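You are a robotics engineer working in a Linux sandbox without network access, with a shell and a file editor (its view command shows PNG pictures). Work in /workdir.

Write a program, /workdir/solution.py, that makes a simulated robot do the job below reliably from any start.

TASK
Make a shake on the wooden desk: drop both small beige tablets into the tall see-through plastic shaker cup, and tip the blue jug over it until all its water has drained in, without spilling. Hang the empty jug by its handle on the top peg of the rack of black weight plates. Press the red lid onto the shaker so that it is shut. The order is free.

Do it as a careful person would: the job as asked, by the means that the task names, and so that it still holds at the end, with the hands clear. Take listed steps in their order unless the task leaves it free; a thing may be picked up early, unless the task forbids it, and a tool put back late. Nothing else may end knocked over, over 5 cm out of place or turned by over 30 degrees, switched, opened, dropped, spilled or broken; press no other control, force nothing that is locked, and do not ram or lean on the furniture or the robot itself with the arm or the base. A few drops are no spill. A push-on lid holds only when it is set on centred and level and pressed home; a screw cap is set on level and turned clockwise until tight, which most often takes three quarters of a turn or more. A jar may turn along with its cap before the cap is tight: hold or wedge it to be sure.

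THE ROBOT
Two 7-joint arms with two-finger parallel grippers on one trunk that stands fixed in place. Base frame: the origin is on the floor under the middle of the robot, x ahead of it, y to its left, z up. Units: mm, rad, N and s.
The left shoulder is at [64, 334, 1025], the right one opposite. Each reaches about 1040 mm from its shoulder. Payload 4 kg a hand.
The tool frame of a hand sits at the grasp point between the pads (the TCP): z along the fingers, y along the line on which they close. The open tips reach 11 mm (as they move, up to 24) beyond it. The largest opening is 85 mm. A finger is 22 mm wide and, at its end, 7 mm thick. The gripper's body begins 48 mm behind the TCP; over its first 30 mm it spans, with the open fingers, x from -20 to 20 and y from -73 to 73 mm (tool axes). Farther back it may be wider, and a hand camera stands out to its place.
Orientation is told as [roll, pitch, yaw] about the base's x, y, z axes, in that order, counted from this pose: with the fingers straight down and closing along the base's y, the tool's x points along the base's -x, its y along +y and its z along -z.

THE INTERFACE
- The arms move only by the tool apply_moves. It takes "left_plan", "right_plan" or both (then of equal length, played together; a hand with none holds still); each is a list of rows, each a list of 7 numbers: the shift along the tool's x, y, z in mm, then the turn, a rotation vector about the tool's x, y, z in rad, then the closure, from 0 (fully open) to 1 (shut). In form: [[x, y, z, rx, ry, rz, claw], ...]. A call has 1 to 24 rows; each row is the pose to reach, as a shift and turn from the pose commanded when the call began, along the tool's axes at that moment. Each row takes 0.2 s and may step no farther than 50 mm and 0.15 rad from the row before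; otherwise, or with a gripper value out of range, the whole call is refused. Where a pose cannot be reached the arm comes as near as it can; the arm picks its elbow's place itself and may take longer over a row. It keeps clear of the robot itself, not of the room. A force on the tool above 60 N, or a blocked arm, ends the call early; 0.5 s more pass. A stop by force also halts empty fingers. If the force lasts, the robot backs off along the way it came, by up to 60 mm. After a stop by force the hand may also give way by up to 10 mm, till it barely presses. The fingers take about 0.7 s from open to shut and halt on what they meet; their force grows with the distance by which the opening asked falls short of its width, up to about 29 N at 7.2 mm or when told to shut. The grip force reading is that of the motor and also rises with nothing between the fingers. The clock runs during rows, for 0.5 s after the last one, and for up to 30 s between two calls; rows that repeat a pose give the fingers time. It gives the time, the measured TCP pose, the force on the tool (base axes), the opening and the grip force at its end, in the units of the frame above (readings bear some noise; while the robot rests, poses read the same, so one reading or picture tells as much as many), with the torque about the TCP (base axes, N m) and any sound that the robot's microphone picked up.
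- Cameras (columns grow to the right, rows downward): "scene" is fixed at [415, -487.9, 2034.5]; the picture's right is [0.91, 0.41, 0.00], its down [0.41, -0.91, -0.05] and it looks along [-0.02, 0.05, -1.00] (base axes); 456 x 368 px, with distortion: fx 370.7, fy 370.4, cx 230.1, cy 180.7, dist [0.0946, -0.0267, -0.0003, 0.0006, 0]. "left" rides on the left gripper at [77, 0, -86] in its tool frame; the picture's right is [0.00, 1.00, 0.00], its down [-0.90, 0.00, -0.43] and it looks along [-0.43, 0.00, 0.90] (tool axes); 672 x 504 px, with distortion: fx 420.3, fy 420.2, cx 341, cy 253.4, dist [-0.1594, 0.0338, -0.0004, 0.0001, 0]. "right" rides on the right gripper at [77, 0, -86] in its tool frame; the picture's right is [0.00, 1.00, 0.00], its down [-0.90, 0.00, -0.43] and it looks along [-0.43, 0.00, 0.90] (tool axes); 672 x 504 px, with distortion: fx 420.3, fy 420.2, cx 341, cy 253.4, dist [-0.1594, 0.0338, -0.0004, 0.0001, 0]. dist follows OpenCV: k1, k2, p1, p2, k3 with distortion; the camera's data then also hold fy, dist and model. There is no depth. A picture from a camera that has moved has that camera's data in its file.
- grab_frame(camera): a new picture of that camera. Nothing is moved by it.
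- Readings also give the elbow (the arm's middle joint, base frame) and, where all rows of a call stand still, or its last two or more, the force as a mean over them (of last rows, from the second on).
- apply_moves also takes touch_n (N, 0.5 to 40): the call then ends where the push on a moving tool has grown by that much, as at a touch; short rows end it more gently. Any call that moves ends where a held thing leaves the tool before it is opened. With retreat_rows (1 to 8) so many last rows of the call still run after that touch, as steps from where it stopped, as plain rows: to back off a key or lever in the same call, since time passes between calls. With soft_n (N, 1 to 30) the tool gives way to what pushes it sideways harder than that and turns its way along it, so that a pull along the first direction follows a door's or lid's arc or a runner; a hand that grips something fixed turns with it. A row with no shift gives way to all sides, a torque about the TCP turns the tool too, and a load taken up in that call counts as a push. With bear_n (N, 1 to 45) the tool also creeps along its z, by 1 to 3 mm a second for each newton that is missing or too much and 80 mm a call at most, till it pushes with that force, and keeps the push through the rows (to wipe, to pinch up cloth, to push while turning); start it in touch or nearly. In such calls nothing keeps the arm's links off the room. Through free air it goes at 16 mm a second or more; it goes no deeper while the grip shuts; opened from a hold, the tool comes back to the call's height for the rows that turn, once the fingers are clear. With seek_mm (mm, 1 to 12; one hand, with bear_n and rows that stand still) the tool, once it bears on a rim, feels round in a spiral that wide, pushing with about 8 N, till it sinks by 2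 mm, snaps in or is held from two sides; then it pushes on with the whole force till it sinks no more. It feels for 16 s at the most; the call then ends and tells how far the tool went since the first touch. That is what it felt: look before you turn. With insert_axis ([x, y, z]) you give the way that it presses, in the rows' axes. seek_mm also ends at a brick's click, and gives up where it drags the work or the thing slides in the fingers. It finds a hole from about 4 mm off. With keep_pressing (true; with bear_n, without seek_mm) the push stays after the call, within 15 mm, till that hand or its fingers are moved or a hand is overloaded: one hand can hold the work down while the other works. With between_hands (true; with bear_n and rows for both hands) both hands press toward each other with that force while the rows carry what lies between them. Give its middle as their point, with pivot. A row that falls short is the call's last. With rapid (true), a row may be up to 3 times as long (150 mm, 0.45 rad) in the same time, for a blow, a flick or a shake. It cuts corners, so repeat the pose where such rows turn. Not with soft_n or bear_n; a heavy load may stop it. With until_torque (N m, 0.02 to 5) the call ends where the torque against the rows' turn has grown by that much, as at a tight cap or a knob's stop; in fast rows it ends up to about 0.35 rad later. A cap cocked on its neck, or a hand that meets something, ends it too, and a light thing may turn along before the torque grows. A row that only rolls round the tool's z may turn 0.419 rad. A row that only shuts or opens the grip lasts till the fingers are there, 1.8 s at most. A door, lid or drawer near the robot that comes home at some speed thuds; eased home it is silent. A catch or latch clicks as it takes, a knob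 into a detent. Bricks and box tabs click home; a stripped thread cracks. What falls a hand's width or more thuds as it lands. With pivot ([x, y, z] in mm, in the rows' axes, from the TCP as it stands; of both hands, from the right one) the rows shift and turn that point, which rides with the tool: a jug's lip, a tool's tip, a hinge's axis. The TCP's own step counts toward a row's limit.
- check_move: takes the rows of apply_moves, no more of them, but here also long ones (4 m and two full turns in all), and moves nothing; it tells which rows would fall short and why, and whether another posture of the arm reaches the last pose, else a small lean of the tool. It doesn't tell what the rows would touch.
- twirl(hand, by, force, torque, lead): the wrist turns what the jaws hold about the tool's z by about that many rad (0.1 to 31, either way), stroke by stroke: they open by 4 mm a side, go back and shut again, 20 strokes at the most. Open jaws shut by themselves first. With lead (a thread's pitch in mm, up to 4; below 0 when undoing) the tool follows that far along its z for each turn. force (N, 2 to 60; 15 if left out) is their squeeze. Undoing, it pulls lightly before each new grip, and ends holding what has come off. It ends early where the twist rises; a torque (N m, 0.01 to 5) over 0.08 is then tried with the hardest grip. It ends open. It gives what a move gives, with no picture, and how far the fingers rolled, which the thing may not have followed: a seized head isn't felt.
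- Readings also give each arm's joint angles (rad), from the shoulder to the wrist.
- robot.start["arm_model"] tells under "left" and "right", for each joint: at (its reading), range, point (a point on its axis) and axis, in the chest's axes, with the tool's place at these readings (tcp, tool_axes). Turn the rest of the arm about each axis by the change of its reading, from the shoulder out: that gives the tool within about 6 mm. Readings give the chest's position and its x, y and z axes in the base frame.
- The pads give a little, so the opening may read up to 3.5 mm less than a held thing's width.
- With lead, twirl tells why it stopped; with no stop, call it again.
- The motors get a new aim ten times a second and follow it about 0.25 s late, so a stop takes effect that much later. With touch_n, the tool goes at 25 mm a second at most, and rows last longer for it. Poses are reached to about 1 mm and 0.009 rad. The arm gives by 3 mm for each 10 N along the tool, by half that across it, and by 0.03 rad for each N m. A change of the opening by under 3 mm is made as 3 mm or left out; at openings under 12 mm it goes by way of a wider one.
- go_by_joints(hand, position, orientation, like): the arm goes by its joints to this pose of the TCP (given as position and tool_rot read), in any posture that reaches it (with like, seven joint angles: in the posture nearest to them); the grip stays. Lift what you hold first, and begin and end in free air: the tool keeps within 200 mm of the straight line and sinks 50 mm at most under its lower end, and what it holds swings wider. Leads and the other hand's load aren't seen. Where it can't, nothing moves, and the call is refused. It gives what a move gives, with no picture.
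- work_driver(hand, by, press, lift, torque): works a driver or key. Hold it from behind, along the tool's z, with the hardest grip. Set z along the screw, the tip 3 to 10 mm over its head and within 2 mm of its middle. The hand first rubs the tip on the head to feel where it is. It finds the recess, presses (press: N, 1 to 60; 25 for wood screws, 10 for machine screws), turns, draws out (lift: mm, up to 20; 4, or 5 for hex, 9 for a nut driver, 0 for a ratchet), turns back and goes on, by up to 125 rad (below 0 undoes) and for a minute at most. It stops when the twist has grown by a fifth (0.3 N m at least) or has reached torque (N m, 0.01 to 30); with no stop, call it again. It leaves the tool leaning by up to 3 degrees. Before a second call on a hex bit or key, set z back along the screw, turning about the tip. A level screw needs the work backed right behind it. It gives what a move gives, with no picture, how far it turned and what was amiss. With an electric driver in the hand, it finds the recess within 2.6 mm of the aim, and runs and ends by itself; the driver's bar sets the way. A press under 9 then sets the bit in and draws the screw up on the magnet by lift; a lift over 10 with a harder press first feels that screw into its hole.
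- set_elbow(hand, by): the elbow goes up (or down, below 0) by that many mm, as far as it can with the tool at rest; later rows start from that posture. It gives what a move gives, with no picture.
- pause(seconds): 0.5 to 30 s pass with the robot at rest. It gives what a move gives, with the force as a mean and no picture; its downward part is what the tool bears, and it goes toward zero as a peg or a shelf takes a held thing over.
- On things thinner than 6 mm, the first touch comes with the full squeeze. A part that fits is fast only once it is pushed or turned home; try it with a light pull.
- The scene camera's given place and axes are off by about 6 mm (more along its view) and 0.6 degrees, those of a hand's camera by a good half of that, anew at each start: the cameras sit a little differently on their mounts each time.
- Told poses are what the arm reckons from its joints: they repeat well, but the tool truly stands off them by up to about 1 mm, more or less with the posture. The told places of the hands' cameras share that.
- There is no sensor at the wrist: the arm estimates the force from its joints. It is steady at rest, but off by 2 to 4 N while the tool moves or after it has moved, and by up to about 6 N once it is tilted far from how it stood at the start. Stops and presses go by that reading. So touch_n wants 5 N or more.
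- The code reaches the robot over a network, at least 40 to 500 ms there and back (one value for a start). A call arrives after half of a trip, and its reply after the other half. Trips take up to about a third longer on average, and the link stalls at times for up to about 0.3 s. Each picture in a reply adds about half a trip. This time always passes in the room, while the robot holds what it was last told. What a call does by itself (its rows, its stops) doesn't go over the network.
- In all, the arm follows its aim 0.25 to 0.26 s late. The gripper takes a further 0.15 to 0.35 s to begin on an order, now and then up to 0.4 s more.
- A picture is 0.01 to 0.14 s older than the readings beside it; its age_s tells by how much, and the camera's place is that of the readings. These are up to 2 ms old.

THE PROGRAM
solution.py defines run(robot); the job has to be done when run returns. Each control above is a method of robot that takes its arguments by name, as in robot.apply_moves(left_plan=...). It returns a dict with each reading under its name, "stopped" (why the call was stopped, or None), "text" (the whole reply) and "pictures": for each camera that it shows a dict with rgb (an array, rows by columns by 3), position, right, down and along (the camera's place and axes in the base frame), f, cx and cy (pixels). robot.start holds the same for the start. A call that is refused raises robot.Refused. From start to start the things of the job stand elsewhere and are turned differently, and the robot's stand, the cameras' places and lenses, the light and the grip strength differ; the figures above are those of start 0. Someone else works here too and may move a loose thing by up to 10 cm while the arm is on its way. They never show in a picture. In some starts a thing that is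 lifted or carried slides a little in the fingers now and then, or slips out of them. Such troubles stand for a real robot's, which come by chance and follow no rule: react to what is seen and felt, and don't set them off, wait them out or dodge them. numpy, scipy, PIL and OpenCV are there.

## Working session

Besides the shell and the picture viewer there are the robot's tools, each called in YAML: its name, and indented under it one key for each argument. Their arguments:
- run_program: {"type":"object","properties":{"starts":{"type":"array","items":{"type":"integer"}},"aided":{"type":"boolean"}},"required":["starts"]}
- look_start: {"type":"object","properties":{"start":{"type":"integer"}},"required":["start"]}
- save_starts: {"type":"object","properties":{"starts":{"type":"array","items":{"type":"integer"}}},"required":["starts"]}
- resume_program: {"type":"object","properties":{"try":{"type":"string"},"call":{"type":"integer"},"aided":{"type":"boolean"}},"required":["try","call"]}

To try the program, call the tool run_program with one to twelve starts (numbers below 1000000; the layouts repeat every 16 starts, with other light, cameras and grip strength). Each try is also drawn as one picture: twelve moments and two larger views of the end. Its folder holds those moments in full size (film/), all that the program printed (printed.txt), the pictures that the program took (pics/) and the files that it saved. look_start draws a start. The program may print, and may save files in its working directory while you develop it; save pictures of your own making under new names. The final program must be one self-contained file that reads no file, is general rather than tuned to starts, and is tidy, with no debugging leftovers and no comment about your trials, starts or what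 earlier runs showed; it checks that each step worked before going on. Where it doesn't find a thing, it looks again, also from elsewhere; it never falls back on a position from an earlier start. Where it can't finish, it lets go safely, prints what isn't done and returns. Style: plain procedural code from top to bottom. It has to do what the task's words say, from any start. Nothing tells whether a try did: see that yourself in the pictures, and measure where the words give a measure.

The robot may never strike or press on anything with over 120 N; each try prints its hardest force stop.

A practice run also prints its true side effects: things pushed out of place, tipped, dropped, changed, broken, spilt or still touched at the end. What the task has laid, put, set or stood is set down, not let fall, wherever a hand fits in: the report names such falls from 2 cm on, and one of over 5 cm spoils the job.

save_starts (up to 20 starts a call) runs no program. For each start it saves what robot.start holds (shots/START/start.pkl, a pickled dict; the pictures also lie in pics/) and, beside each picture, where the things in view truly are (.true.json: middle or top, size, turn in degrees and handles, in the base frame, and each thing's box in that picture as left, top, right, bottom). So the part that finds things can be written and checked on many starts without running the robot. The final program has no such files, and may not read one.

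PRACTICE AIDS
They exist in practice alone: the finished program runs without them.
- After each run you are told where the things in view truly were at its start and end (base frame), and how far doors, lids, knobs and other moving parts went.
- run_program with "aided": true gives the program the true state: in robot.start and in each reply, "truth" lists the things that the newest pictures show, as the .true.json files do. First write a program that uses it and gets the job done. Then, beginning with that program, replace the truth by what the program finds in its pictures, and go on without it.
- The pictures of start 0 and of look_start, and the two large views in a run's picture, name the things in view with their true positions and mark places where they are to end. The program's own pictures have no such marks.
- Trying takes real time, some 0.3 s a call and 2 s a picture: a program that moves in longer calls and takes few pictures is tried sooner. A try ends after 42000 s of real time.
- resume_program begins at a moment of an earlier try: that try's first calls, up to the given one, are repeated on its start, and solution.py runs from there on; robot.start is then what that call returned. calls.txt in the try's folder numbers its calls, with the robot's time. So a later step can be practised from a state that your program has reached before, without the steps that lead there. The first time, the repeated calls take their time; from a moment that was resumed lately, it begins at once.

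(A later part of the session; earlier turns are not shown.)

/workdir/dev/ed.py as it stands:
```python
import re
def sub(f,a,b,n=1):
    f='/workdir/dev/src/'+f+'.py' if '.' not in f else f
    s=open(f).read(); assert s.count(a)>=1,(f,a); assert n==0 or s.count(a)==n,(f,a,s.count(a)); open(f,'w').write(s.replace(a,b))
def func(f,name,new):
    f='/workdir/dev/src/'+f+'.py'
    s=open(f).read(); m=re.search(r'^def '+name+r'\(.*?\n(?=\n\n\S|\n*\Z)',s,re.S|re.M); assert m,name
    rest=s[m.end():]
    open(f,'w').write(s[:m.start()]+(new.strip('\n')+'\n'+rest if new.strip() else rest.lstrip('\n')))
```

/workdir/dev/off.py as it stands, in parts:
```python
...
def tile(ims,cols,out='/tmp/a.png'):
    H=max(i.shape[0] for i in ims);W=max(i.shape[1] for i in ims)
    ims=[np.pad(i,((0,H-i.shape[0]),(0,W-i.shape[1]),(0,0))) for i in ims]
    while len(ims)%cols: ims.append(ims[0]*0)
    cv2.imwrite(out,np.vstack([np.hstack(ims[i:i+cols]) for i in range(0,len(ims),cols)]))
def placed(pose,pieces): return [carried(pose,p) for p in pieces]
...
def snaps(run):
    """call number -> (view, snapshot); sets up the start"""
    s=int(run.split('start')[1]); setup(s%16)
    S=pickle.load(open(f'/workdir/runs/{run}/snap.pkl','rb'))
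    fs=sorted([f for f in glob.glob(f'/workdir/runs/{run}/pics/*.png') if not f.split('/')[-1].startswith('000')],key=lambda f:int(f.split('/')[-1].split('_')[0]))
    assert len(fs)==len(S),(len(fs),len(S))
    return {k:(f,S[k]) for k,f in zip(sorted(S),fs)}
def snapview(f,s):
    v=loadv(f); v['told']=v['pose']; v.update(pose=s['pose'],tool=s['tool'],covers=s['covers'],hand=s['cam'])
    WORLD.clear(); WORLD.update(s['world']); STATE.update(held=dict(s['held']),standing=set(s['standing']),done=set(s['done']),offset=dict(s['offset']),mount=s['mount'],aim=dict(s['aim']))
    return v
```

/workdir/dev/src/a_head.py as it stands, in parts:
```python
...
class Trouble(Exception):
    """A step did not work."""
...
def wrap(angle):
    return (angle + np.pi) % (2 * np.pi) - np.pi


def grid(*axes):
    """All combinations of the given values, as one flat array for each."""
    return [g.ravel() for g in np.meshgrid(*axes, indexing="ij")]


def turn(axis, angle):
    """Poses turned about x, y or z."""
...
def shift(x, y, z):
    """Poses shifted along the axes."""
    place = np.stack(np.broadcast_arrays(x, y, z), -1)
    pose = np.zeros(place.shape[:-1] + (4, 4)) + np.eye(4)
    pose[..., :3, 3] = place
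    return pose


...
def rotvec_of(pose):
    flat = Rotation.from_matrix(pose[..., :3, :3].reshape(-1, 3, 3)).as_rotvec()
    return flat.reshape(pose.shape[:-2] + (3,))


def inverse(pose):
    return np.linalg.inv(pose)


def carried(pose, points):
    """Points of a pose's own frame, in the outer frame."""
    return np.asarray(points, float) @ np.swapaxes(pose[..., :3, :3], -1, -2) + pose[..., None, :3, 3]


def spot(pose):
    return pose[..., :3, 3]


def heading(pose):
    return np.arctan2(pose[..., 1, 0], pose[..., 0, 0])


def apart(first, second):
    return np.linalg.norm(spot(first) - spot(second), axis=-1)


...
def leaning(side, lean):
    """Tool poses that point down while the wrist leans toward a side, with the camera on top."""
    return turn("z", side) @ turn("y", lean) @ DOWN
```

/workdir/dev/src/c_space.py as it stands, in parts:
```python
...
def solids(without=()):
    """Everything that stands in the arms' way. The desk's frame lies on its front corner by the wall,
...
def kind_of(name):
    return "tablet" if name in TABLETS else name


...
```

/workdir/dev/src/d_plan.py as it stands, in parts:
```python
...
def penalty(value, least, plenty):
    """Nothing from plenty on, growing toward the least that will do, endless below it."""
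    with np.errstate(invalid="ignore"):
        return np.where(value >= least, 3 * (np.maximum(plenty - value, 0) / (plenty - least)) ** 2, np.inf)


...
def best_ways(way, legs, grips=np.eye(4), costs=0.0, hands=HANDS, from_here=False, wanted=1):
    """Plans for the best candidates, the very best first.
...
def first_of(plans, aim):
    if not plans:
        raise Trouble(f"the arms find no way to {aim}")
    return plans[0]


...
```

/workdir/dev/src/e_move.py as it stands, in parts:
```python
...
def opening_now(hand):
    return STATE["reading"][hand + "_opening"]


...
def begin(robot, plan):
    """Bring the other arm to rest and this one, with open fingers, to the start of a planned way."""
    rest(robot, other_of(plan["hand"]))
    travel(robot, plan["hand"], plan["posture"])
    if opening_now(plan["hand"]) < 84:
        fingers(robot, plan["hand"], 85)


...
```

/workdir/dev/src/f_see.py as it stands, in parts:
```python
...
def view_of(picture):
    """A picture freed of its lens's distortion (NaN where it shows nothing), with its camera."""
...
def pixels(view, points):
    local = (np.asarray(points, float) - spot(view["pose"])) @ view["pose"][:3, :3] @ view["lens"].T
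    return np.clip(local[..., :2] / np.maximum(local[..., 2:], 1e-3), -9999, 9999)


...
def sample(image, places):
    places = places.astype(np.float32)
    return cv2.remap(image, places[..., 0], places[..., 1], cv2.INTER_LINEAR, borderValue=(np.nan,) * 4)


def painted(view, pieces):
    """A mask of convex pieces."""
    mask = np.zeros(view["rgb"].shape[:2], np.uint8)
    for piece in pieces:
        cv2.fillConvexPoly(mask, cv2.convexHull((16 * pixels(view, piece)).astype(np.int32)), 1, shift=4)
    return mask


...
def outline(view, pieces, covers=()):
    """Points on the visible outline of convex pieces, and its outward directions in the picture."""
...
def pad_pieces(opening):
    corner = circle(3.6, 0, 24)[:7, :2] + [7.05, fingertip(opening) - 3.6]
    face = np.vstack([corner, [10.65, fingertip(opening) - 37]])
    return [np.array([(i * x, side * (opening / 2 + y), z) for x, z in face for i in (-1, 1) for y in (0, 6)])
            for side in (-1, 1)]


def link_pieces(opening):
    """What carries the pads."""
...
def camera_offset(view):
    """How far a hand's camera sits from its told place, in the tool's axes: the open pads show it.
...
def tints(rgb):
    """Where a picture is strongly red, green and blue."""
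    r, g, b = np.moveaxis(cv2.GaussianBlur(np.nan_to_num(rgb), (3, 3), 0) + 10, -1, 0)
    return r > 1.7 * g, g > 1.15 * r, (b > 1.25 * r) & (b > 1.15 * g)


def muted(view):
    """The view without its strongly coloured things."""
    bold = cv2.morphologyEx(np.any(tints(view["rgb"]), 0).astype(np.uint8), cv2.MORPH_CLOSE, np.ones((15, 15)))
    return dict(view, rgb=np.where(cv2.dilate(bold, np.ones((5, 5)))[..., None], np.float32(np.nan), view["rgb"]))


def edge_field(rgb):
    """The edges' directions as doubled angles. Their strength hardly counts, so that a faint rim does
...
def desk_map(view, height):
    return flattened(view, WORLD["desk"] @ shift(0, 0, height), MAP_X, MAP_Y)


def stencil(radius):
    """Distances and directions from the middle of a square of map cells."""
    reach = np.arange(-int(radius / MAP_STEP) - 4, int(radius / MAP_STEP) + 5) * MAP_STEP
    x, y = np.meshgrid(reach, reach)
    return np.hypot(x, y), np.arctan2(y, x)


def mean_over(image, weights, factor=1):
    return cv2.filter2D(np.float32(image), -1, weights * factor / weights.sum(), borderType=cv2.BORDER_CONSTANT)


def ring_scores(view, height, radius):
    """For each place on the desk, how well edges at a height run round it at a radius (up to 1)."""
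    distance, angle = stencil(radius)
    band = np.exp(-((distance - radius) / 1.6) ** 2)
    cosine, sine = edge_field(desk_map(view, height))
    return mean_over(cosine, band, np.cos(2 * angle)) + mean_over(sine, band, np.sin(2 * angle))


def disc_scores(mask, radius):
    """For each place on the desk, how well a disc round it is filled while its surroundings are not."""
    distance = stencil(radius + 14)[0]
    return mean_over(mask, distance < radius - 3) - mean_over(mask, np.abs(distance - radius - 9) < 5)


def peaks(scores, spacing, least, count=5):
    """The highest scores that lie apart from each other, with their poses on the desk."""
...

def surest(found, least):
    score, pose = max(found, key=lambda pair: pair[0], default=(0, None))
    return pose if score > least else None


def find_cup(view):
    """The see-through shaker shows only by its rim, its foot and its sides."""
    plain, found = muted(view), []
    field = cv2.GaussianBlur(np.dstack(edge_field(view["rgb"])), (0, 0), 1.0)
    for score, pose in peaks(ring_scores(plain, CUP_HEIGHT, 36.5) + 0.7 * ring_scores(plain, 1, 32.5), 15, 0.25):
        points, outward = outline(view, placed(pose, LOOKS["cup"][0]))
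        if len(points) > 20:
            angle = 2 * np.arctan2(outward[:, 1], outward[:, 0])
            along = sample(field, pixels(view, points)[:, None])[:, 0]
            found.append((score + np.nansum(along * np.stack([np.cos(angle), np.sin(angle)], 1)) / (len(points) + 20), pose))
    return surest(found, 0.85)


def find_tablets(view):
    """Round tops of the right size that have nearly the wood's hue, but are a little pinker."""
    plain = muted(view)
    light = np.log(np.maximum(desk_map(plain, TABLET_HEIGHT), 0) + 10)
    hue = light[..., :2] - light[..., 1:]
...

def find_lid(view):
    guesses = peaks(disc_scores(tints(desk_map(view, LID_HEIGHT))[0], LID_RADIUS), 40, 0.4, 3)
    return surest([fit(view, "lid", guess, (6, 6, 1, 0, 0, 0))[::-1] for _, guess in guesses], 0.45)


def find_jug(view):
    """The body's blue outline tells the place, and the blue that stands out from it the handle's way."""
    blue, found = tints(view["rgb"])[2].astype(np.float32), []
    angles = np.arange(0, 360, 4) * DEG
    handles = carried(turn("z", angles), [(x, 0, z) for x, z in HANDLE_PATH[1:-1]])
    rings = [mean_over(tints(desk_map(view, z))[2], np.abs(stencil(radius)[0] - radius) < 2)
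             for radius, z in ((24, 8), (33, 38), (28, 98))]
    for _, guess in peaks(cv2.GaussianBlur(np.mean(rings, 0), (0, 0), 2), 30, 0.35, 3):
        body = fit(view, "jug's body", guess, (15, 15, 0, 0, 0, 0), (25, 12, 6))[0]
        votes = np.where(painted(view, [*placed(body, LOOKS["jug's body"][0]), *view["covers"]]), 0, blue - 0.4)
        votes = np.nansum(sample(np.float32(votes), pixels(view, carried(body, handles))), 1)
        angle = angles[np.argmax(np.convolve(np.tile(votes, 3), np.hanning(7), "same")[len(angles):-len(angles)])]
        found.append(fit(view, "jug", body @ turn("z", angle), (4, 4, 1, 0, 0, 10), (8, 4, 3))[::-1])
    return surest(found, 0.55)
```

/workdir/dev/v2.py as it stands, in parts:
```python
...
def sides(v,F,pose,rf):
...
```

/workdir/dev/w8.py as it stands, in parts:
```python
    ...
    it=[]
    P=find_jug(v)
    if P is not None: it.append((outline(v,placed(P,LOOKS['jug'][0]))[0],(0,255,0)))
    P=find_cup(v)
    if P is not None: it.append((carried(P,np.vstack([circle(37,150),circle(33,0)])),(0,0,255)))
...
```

View /tmp/a.png

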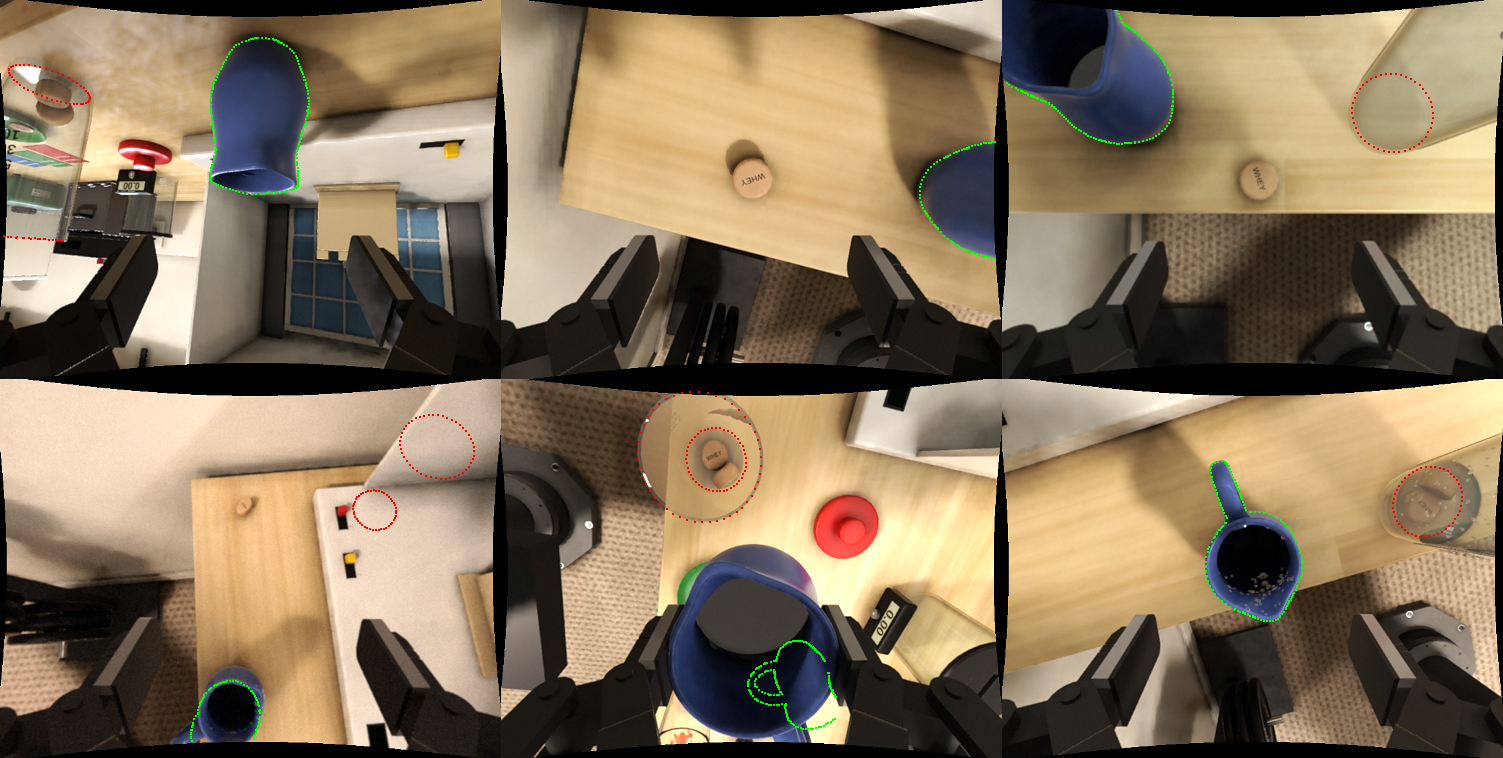

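```bash
cd /workdir && python3 - <<'E'
exec(open('/workdir/dev/ed.py').read())
func('f_see','surest','''
def surest(found, least):
    score, pose = max(found, key=lambda pair: pair[0], default=(0, None))
    return pose if score > least else None


def in_frame(view, kind, pose):
    """Whether nearly all of a thing lies within the picture."""
    points = carried(pose, LOAD_BALLS[kind][:, :3])
    return np.isfinite(sample(view["rgb"], pixels(view, points)[:, None])).mean() > 0.9
''')
func('f_see','find_cup','''
def find_cup(view):
    """The see-through shaker shows only by its rim, its foot and its sides. A poor view of it can only
    confirm the place that is known."""
    plain, found = muted(view), []
    field = cv2.GaussianBlur(np.dstack(edge_field(view["rgb"])), (0, 0), 1.0)
    for score, pose in peaks(ring_scores(plain, CUP_HEIGHT, 36.5) + 0.7 * ring_scores(plain, 1, 32.5), 15, 0.25):
        points, outward = outline(view, placed(pose, LOOKS["cup"][0]))
        if len(points) > 20:
            angle = 2 * np.arctan2(outward[:, 1], outward[:, 0])
            along = sample(field, pixels(view, points)[:, None])[:, 0] * np.stack([np.cos(angle), np.sin(angle)], 1)
            score += np.nansum(along) / (len(points) + 20)
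            found.append((score, pose))
            if "cup" in WORLD and apart(pose, WORLD["cup"]) < 7 and score > 0.7:
                found.append((0.97, WORLD["cup"]))
    return surest(found, 0.95)
''')
func('f_see','find_lid','''
def find_lid(view):
    guesses = peaks(disc_scores(tints(desk_map(view, LID_HEIGHT))[0], LID_RADIUS), 40, 0.4, 3)
    found = [fit(view, "lid", guess, (6, 6, 1, 0, 0, 0))[::-1] for _, guess in guesses if in_frame(view, "lid", guess)]
    return surest(found, 0.5)
''')
func('f_see','find_jug','''
def find_jug(view):
    """The body's blue outline tells the place, and the blue that stands out from it the handle's way."""
    blue, angles = tints(view["rgb"])[2] - 0.4, np.arange(0, 360, 4) * DEG
    handles = carried(turn("z", angles), [(x, 0, z) for x, z in HANDLE_PATH[1:-1]])
    rings = [mean_over(tints(desk_map(view, z))[2], np.abs(stencil(radius)[0] - radius) < 2)
             for radius, z in ((24, 8), (33, 38), (28, 98))]
    guesses = [WORLD["jug"]] if "jug" in WORLD else []
    for _, guess in peaks(cv2.GaussianBlur(np.mean(rings, 0), (0, 0), 2), 30, 0.35, 3):
        body = fit(view, "jug's body", guess, (15, 15, 0, 0, 0, 0), (25, 12, 6))[0]
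        beside = np.where(painted(view, [*placed(body, LOOKS["jug's body"][0]), *view["covers"]]), 0, blue)
        votes = np.nansum(sample(np.float32(beside), pixels(view, carried(body, handles))), 1)
        if votes.max() > 1.5:
            votes = np.convolve(np.tile(votes, 3), np.hanning(7), "same")[len(angles):-len(angles)]
            guesses.append(body @ turn("z", angles[np.argmax(votes)]))
    return surest([fit(view, "jug", guess, (4, 4, 1, 0, 0, 10), (12, 6, 3, 3))[::-1]
                   for guess in guesses if in_frame(view, "jug", guess)], 0.55)
''')
E
cat > dev/src/g_look.py <<'E'
# ---------------------------------------------------------------- looking

def corrected(view):
    """A hand camera's view, from where that camera is now known to sit."""
    return dict(view, pose=shift(*(view["tool"][:3, :3] @ STATE["offset"][view["hand"]][1])) @ view["told"])


def taken(hand, picture):
    """A hand camera's view. Each one with open fingers may tell better where that camera really sits."""
    view, opening = view_of(picture), opening_now(hand)
    tool = view["pose"] @ inverse(STATE["mount"][hand])
    view.update(hand=hand, told=view["pose"], tool=tool, covers=placed(tool, pad_pieces(opening) + link_pieces(opening)))
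    if opening > 84:
        STATE["offset"][hand] = max(STATE["offset"][hand], camera_offset(view), key=lambda pair: pair[0])
    return corrected(view)


def look(robot, hand):
    return taken(hand, robot.grab_frame(camera=hand)["pictures"][hand])


def look_at(robot, target, distance, steep=15, unlike=(), toward=None):
    """Take a hand's camera to where it has a free view of a point, and return that view."""
    side, zenith, roll, far = grid(np.arange(0, 360, 20) * DEG, np.arange(5, 90, 15) * DEG, np.arange(4) * np.pi / 2,
                                   distance * np.array([1, 1.2]))
    cameras = shift(*target) @ leaning(side, zenith) @ shift(0, 0, -far) @ turn("z", roll) @ turn("y", 18 * DEG)
    sight = spot(cameras)[:, None] + np.linspace(0, 0.7, 8)[:, None] * (target - spot(cameras))[:, None]
    costs = ((zenith / DEG - steep) / 20) ** 2 + 3 * (far / distance - 1) + 0.5 * np.abs(np.sin(roll))
    costs += penalty(gap(sight, np.zeros(8), solids(["peg", "unknown"])), 5, 30)
    for view in unlike:
        costs += penalty(apart(cameras, view["pose"]), 0, 0.5 * distance)
    if toward is not None:
        costs += (wrap(side - toward) / (40 * DEG)) ** 2
    plan = first_of(best_ways([cameras @ shift(*-CAMERA_PLACE)], [leg()], costs=costs), "look round")
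    begin(robot, plan)
    return look(robot, plan["hand"])


def look_at_desk(robot, x, y, unlike=()):
    return look_at(robot, carried(WORLD["desk"], [(x, y, 50)])[0], 370, unlike=unlike)


def past_load(view):
    """The view with what its own hand holds counted among the covers."""
    if view["hand"] not in STATE["held"]:
        return view
    name, grip = STATE["held"][view["hand"]]
    return dict(view, covers=view["covers"] + placed(view["tool"] @ inverse(grip), LOOKS[kind_of(name)][0]))


def on_desk(pose):
    """A pose set upright on the desk's top."""
    return shift(pose[..., 0, 3], pose[..., 1, 3], DESK_HEIGHT) @ turn("z", heading(pose))


def refresh(view):
    """Note where the things that stand on the desk are now. Returns the names of those in this view."""
    view, found = past_load(view), {}
    for name, finder in (("cup", find_cup), ("jug", find_jug), ("lid", find_lid)):
        pose = finder(view) if name in STATE["standing"] else None
        if pose is not None:
            WORLD[name] = found[name] = on_desk(pose)
    names = [name for name in TABLETS if name in STATE["standing"]]
    poses = find_tablets(view) if names else []
    poses = [pose for pose in poses if "cup" not in WORLD or apart(pose, WORLD["cup"]) > 42]
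    pairs = [(apart(pose, WORLD[name]) if name in WORLD else 40 + i, i, name)
             for i, pose in enumerate(poses) for name in names]
    used = set()
    for distance, i, name in sorted(pairs):
        if distance < 130 and i not in used and name not in found:
            WORLD[name] = found[name] = poses[i]
            used.add(i)
    return set(found)


def search(robot, names, views=()):
    """Look over the desk, each time from a new place, until these things are found."""
    views = list(views)
    for x, y in ((-480, -110), (-200, -100), (-350, -110), (-600, -190), (-100, -100), (-450, -100), (-280, -100)):
        if any(name not in WORLD for name in names):
            views.append(look_at_desk(robot, x, y, views))
            refresh(views[-1])
    missing = [name for name in names if name not in WORLD]
    if missing:
        raise Trouble(f"cannot find: {', '.join(missing)}")


def in_place(view, name):
    """Whether a thing that the hand is about to grip still stands where it did."""
    pose, share = fit(view, kind_of(name), WORLD[name], (2, 2, 1.5, 0, 0, 3))
    return share > 0.3 and apart(pose, WORLD[name]) < 5


def measure_grip(view):
    """Tell from the hand's own view how its load sits in the fingers, where it may have slid or swung."""
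    name, grip = STATE["held"][view["hand"]]
    tool = view["tool"]
    pose, share = fit(view, name, tool @ inverse(grip), (2, 0.7, 2, 1, 2, 1), (8, 4, 3, 3), pivot=tool)
    for swing in (0, 15, -15, 30, -30) if share < 0.6 else ():
        guess = tool @ turn("y", swing * DEG) @ inverse(grip)
        other, better = fit(view, name, guess, (5, 0.7, 5, 1.5, 12, 1.5), (40, 25, 12, 6, 3, 3), pivot=tool)
        if better - 0.1 - abs(swing) / 300 > share:
            pose, share = other, better - 0.1 - abs(swing) / 300
    if share < 0.3:
        raise Trouble(f"the {name} does not sit in the fingers as it should")
    STATE["held"][view["hand"]] = name, inverse(pose) @ tool
    return STATE["held"][view["hand"]][1]


def firm_grip(view):
    """The grip on the jug, which holds it against swinging only as long as it has not slid."""
    grip = measure_grip(view)
    change = inverse(STATE["first grip"]) @ grip
    if np.linalg.norm(spot(change)) > 6.5 or np.linalg.norm(rotvec_of(change)) > 10 * DEG:
        raise Trouble("the jug has slid in the fingers")
    return grip


E
sed -i 's/STATE.update(held=dict(s\[.held.\])/STATE.update(held=dict(s["held"])/' dev/off.py
cat > dev/w9.py <<'E'
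exec(open('/workdir/dev/off.py').read())
_fit=fit; L=[]
def fit(*a,**k):
    r=_fit(*a,**k); L.append(round(float(r[1]),2)); return r
for run in sys.argv[1:]:
    S=snaps(run); last=None
    for k,(f,s) in S.items():
        h=s['cam']
        if h in s['held'] and s['held'][h][0] in('jug','lid'):
            v=snapview(f,s); n,g=s['held'][h]; L.clear()
            if last is not None: STATE['held'][h]=n,last
            old=STATE['held'][h][1]
            try: last=measure_grip(v)
            except Trouble as e: print(k,e,L); continue
            d=inverse(last)@old; P=v['tool']@inverse(last); t=s['truth'].get('jug')
            print(k,n,L,spot(d).round(1),(rotvec_of(d)/DEG).round(1),'tilt %.0f'%(np.arccos(P[2,2])/DEG),t['tilt'] if n=='jug' else '')
        else: last=None
E
python3 dev/w9.py 008_start0 008_start13
```

```text
53 jug [0.37, 0.79, 0.7, 0.8, 0.71, 0.71] [-4.9 -0.2 12.3] [1.1 2.4 1.4] tilt 3 1
56 jug [0.87] [-1.5 -0.2  1.6] [0.4 1.6 2.9] tilt 2 2
57 jug [0.87] [-0.2  0.1  0.1] [0.1 0.  0.1] tilt 3 2
59 jug [0.79] [-0. -0.  0.] [-0.2  0.6 -0. ] tilt 11 11
61 jug [0.43, 0.58, 0.77, 0.77, 0.8, 0.18] [-1.1 -0.2  0. ] [-1.2 13.4  0.5] tilt 12 12
63 jug [0.12, 0.63, 0.7, 0.19, 0.7, 0.22] [-0.4 -0.8  0.2] [-2.2 17.2  2.3] tilt 17 15
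65 jug [0.07, 0.67, 0.71, 0.07, 0.71, 0.03] [-3.5  0.3  0.4] [-2.8 26.3  1. ] tilt 19 19
67 jug [0.12, 0.1, 0.46, 0.15, 0.16, 0.15] [-3.1 -0.1  1.5] [-1.6 23.3  2.3] tilt 33 33
72 jug [0.73] [0.6 0.2 1.2] [ 0.6 -3.1 -0.9] tilt 20 19
90 jug [0.82] [-0.1 -0.1  0.1] [ 0. -0. -0.] tilt 1 0
93 jug [0.87] [-0.1  0.   0. ] [ 0.1  0.3 -0. ] tilt nan 0
94 jug [0.88] [-0.1 -0.   0.1] [-0.   0.1 -0. ] tilt 1 0
96 jug [0.85] [-0.6  0.   0.2] [-0.1  0.5 -0.1] tilt 12 12
98 jug [0.74] [ 0.4  0.2 -0.2] [ 0.2 -0.5  0.2] tilt 25 26
100 jug [0.72] [ 0.2 -0.1 -0.1] [-0.1 -0.1 -0.1] tilt 39 39
102 jug [0.78] [-0.1 -0.1  0.1] [-0.  0. -0.] tilt 49 50
104 jug [0.53, 0.64, 0.19, 0.64, 0.12, 0.51] [-2.6 -0.3  0.9] [-1.5  3.6 -0.1] tilt 58 59
106 jug [0.45, 0.5, 0.25, 0.5, 0.11, 0.47] [ 0.7  0.1 -0.5] [0.2 1.8 0.2] tilt 73 71
108 jug [0.48, 0.57, 0.19, 0.54, 0.18, 0.19] [ 0.7 -0.1 -0.5] [0.8 0.5 0.1] tilt 96 95
110 jug [0.51, 0.44, 0.22, 0.44, 0.14, 0.55] [0.3 0.1 0. ] [-0.3 -0.7 -0.2] tilt 113 111
113 jug [0.63] [ 0.7 -0.1 -0.5] [ 0.4  0.3 -0. ] tilt 119 118
116 jug [0.76] [ 0.   0.1 -0. ] [ 0.1 -0.   0.1] tilt 0 1
119 jug [0.8] [-0.9 -0.   2.4] [0.4 0.9 0.2] tilt 1 3
134 jug [0.75] [0.6 0.  0.7] [ 0.2 -0.6  0.2] tilt 1 0
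139 jug [0.73] [-0.5 -0.1  0.2] [0.3 0.3 0.3] tilt 64 64
141 jug [0.76] [-0.1  0.   0. ] [0.1 0.1 0.1] tilt 64 64
143 jug [0.61] [ 0.1 -0.1 -0. ] [-0.2 -0.2 -0.1] tilt 64 64
145 jug [0.67] [-0.3  0.   0.1] [0.1 0.3 0.1] tilt 65 64
157 lid [0.88] [ 0.8  0.2 -0.4] [ 0.4 -0.8  0. ] tilt 1 
159 lid [0.88] [ 0.1 -0.   0. ] [-0.  -0.1 -0. ] tilt 1 
160 lid [0.86] [ 0.  -0.   0.1] [-0.1 -0.1  0. ] tilt 2 
162 lid [0.94] [-0. -0.  0.] [-0.  0.  0.] tilt 1 
164 lid [0.93] [0. 0. 0.] [-0.  -0.   0.1] tilt 2 
166 lid [0.87] [-0. -0.  0.] [0.  0.1 0. ] tilt 2 
168 lid [0.85] [-0.2  0.  -0.8] [0.4 0.7 0.1] tilt 1 
289 jug [0.79] [-0.1  0.1  1.9] [-0.5 -0.4 -0. ] tilt 0 0
292 jug [0.54, 0.74, 0.75, 0.56, 0.78, 0.36] [-0.7  0.2  1.4] [ 1.9  0.8 -3.7] tilt 1 1
307 jug [0.69] [-0.  -0.   1.4] [0.2 0.4 0.2] tilt nan 0
310 jug [0.71] [ 0.1  0.  -0. ] [0.1 0.  0.2] tilt 0 1
311 jug [0.74] [ 0. -0. -0.] [0.1 0.2 0.1] tilt nan 1
313 jug [0.76] [ 0.1  0.1 -0.2] [-0.2  0.7 -0.1] tilt 12 13
315 jug [0.82] [-0.  -0.1  0.1] [-0.1 -0.   0.2] tilt 25 26
317 jug [0.73] [-0.  -0.1  0.3] [ 0.3 -0.   0.2] tilt 38 39
319 jug [0.7] [ 0.1 -0.1 -0.1] [0.1 0.2 0.2] tilt 49 50
321 jug [0.75] [ 0.   0.1 -0.1] [0.2 0.  0.2] tilt 60 62
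323 jug [0.73] [-0.2  0.1  0.1] [ 0.4  0.2 -0.2] tilt 75 77
325 jug [0.76] [-0.  0. -0.] [0.3 0.2 0.2] tilt 73 75
327 jug [0.78] [ 0.2 -0.1 -0.2] [ 0.  -0.2 -0.1] tilt 88 90
330 jug [0.72] [-0.1  0.2  0.1] [ 0.1 -0.2  0.1] tilt 119 121
333 jug [0.75] [ 0.1 -0.  -0.1] [0.  0.  0.1] tilt 1 3
336 jug [0.57, 0.61, 0.64, 0.53, 0.35, 0.5] [-1.3  0.1  1.9] [-0.2  0.1  0.8] tilt nan 2/workdir/dev/w9.py:16: RuntimeWarning: invalid value encountered in arccos
  print(k,n,L,spot(d).round(1),(rotvec_of(d)/DEG).round(1),'tilt %.0f'%(np.arccos(P[2,2])/DEG),t['tilt'] if n=='jug' else '')
```

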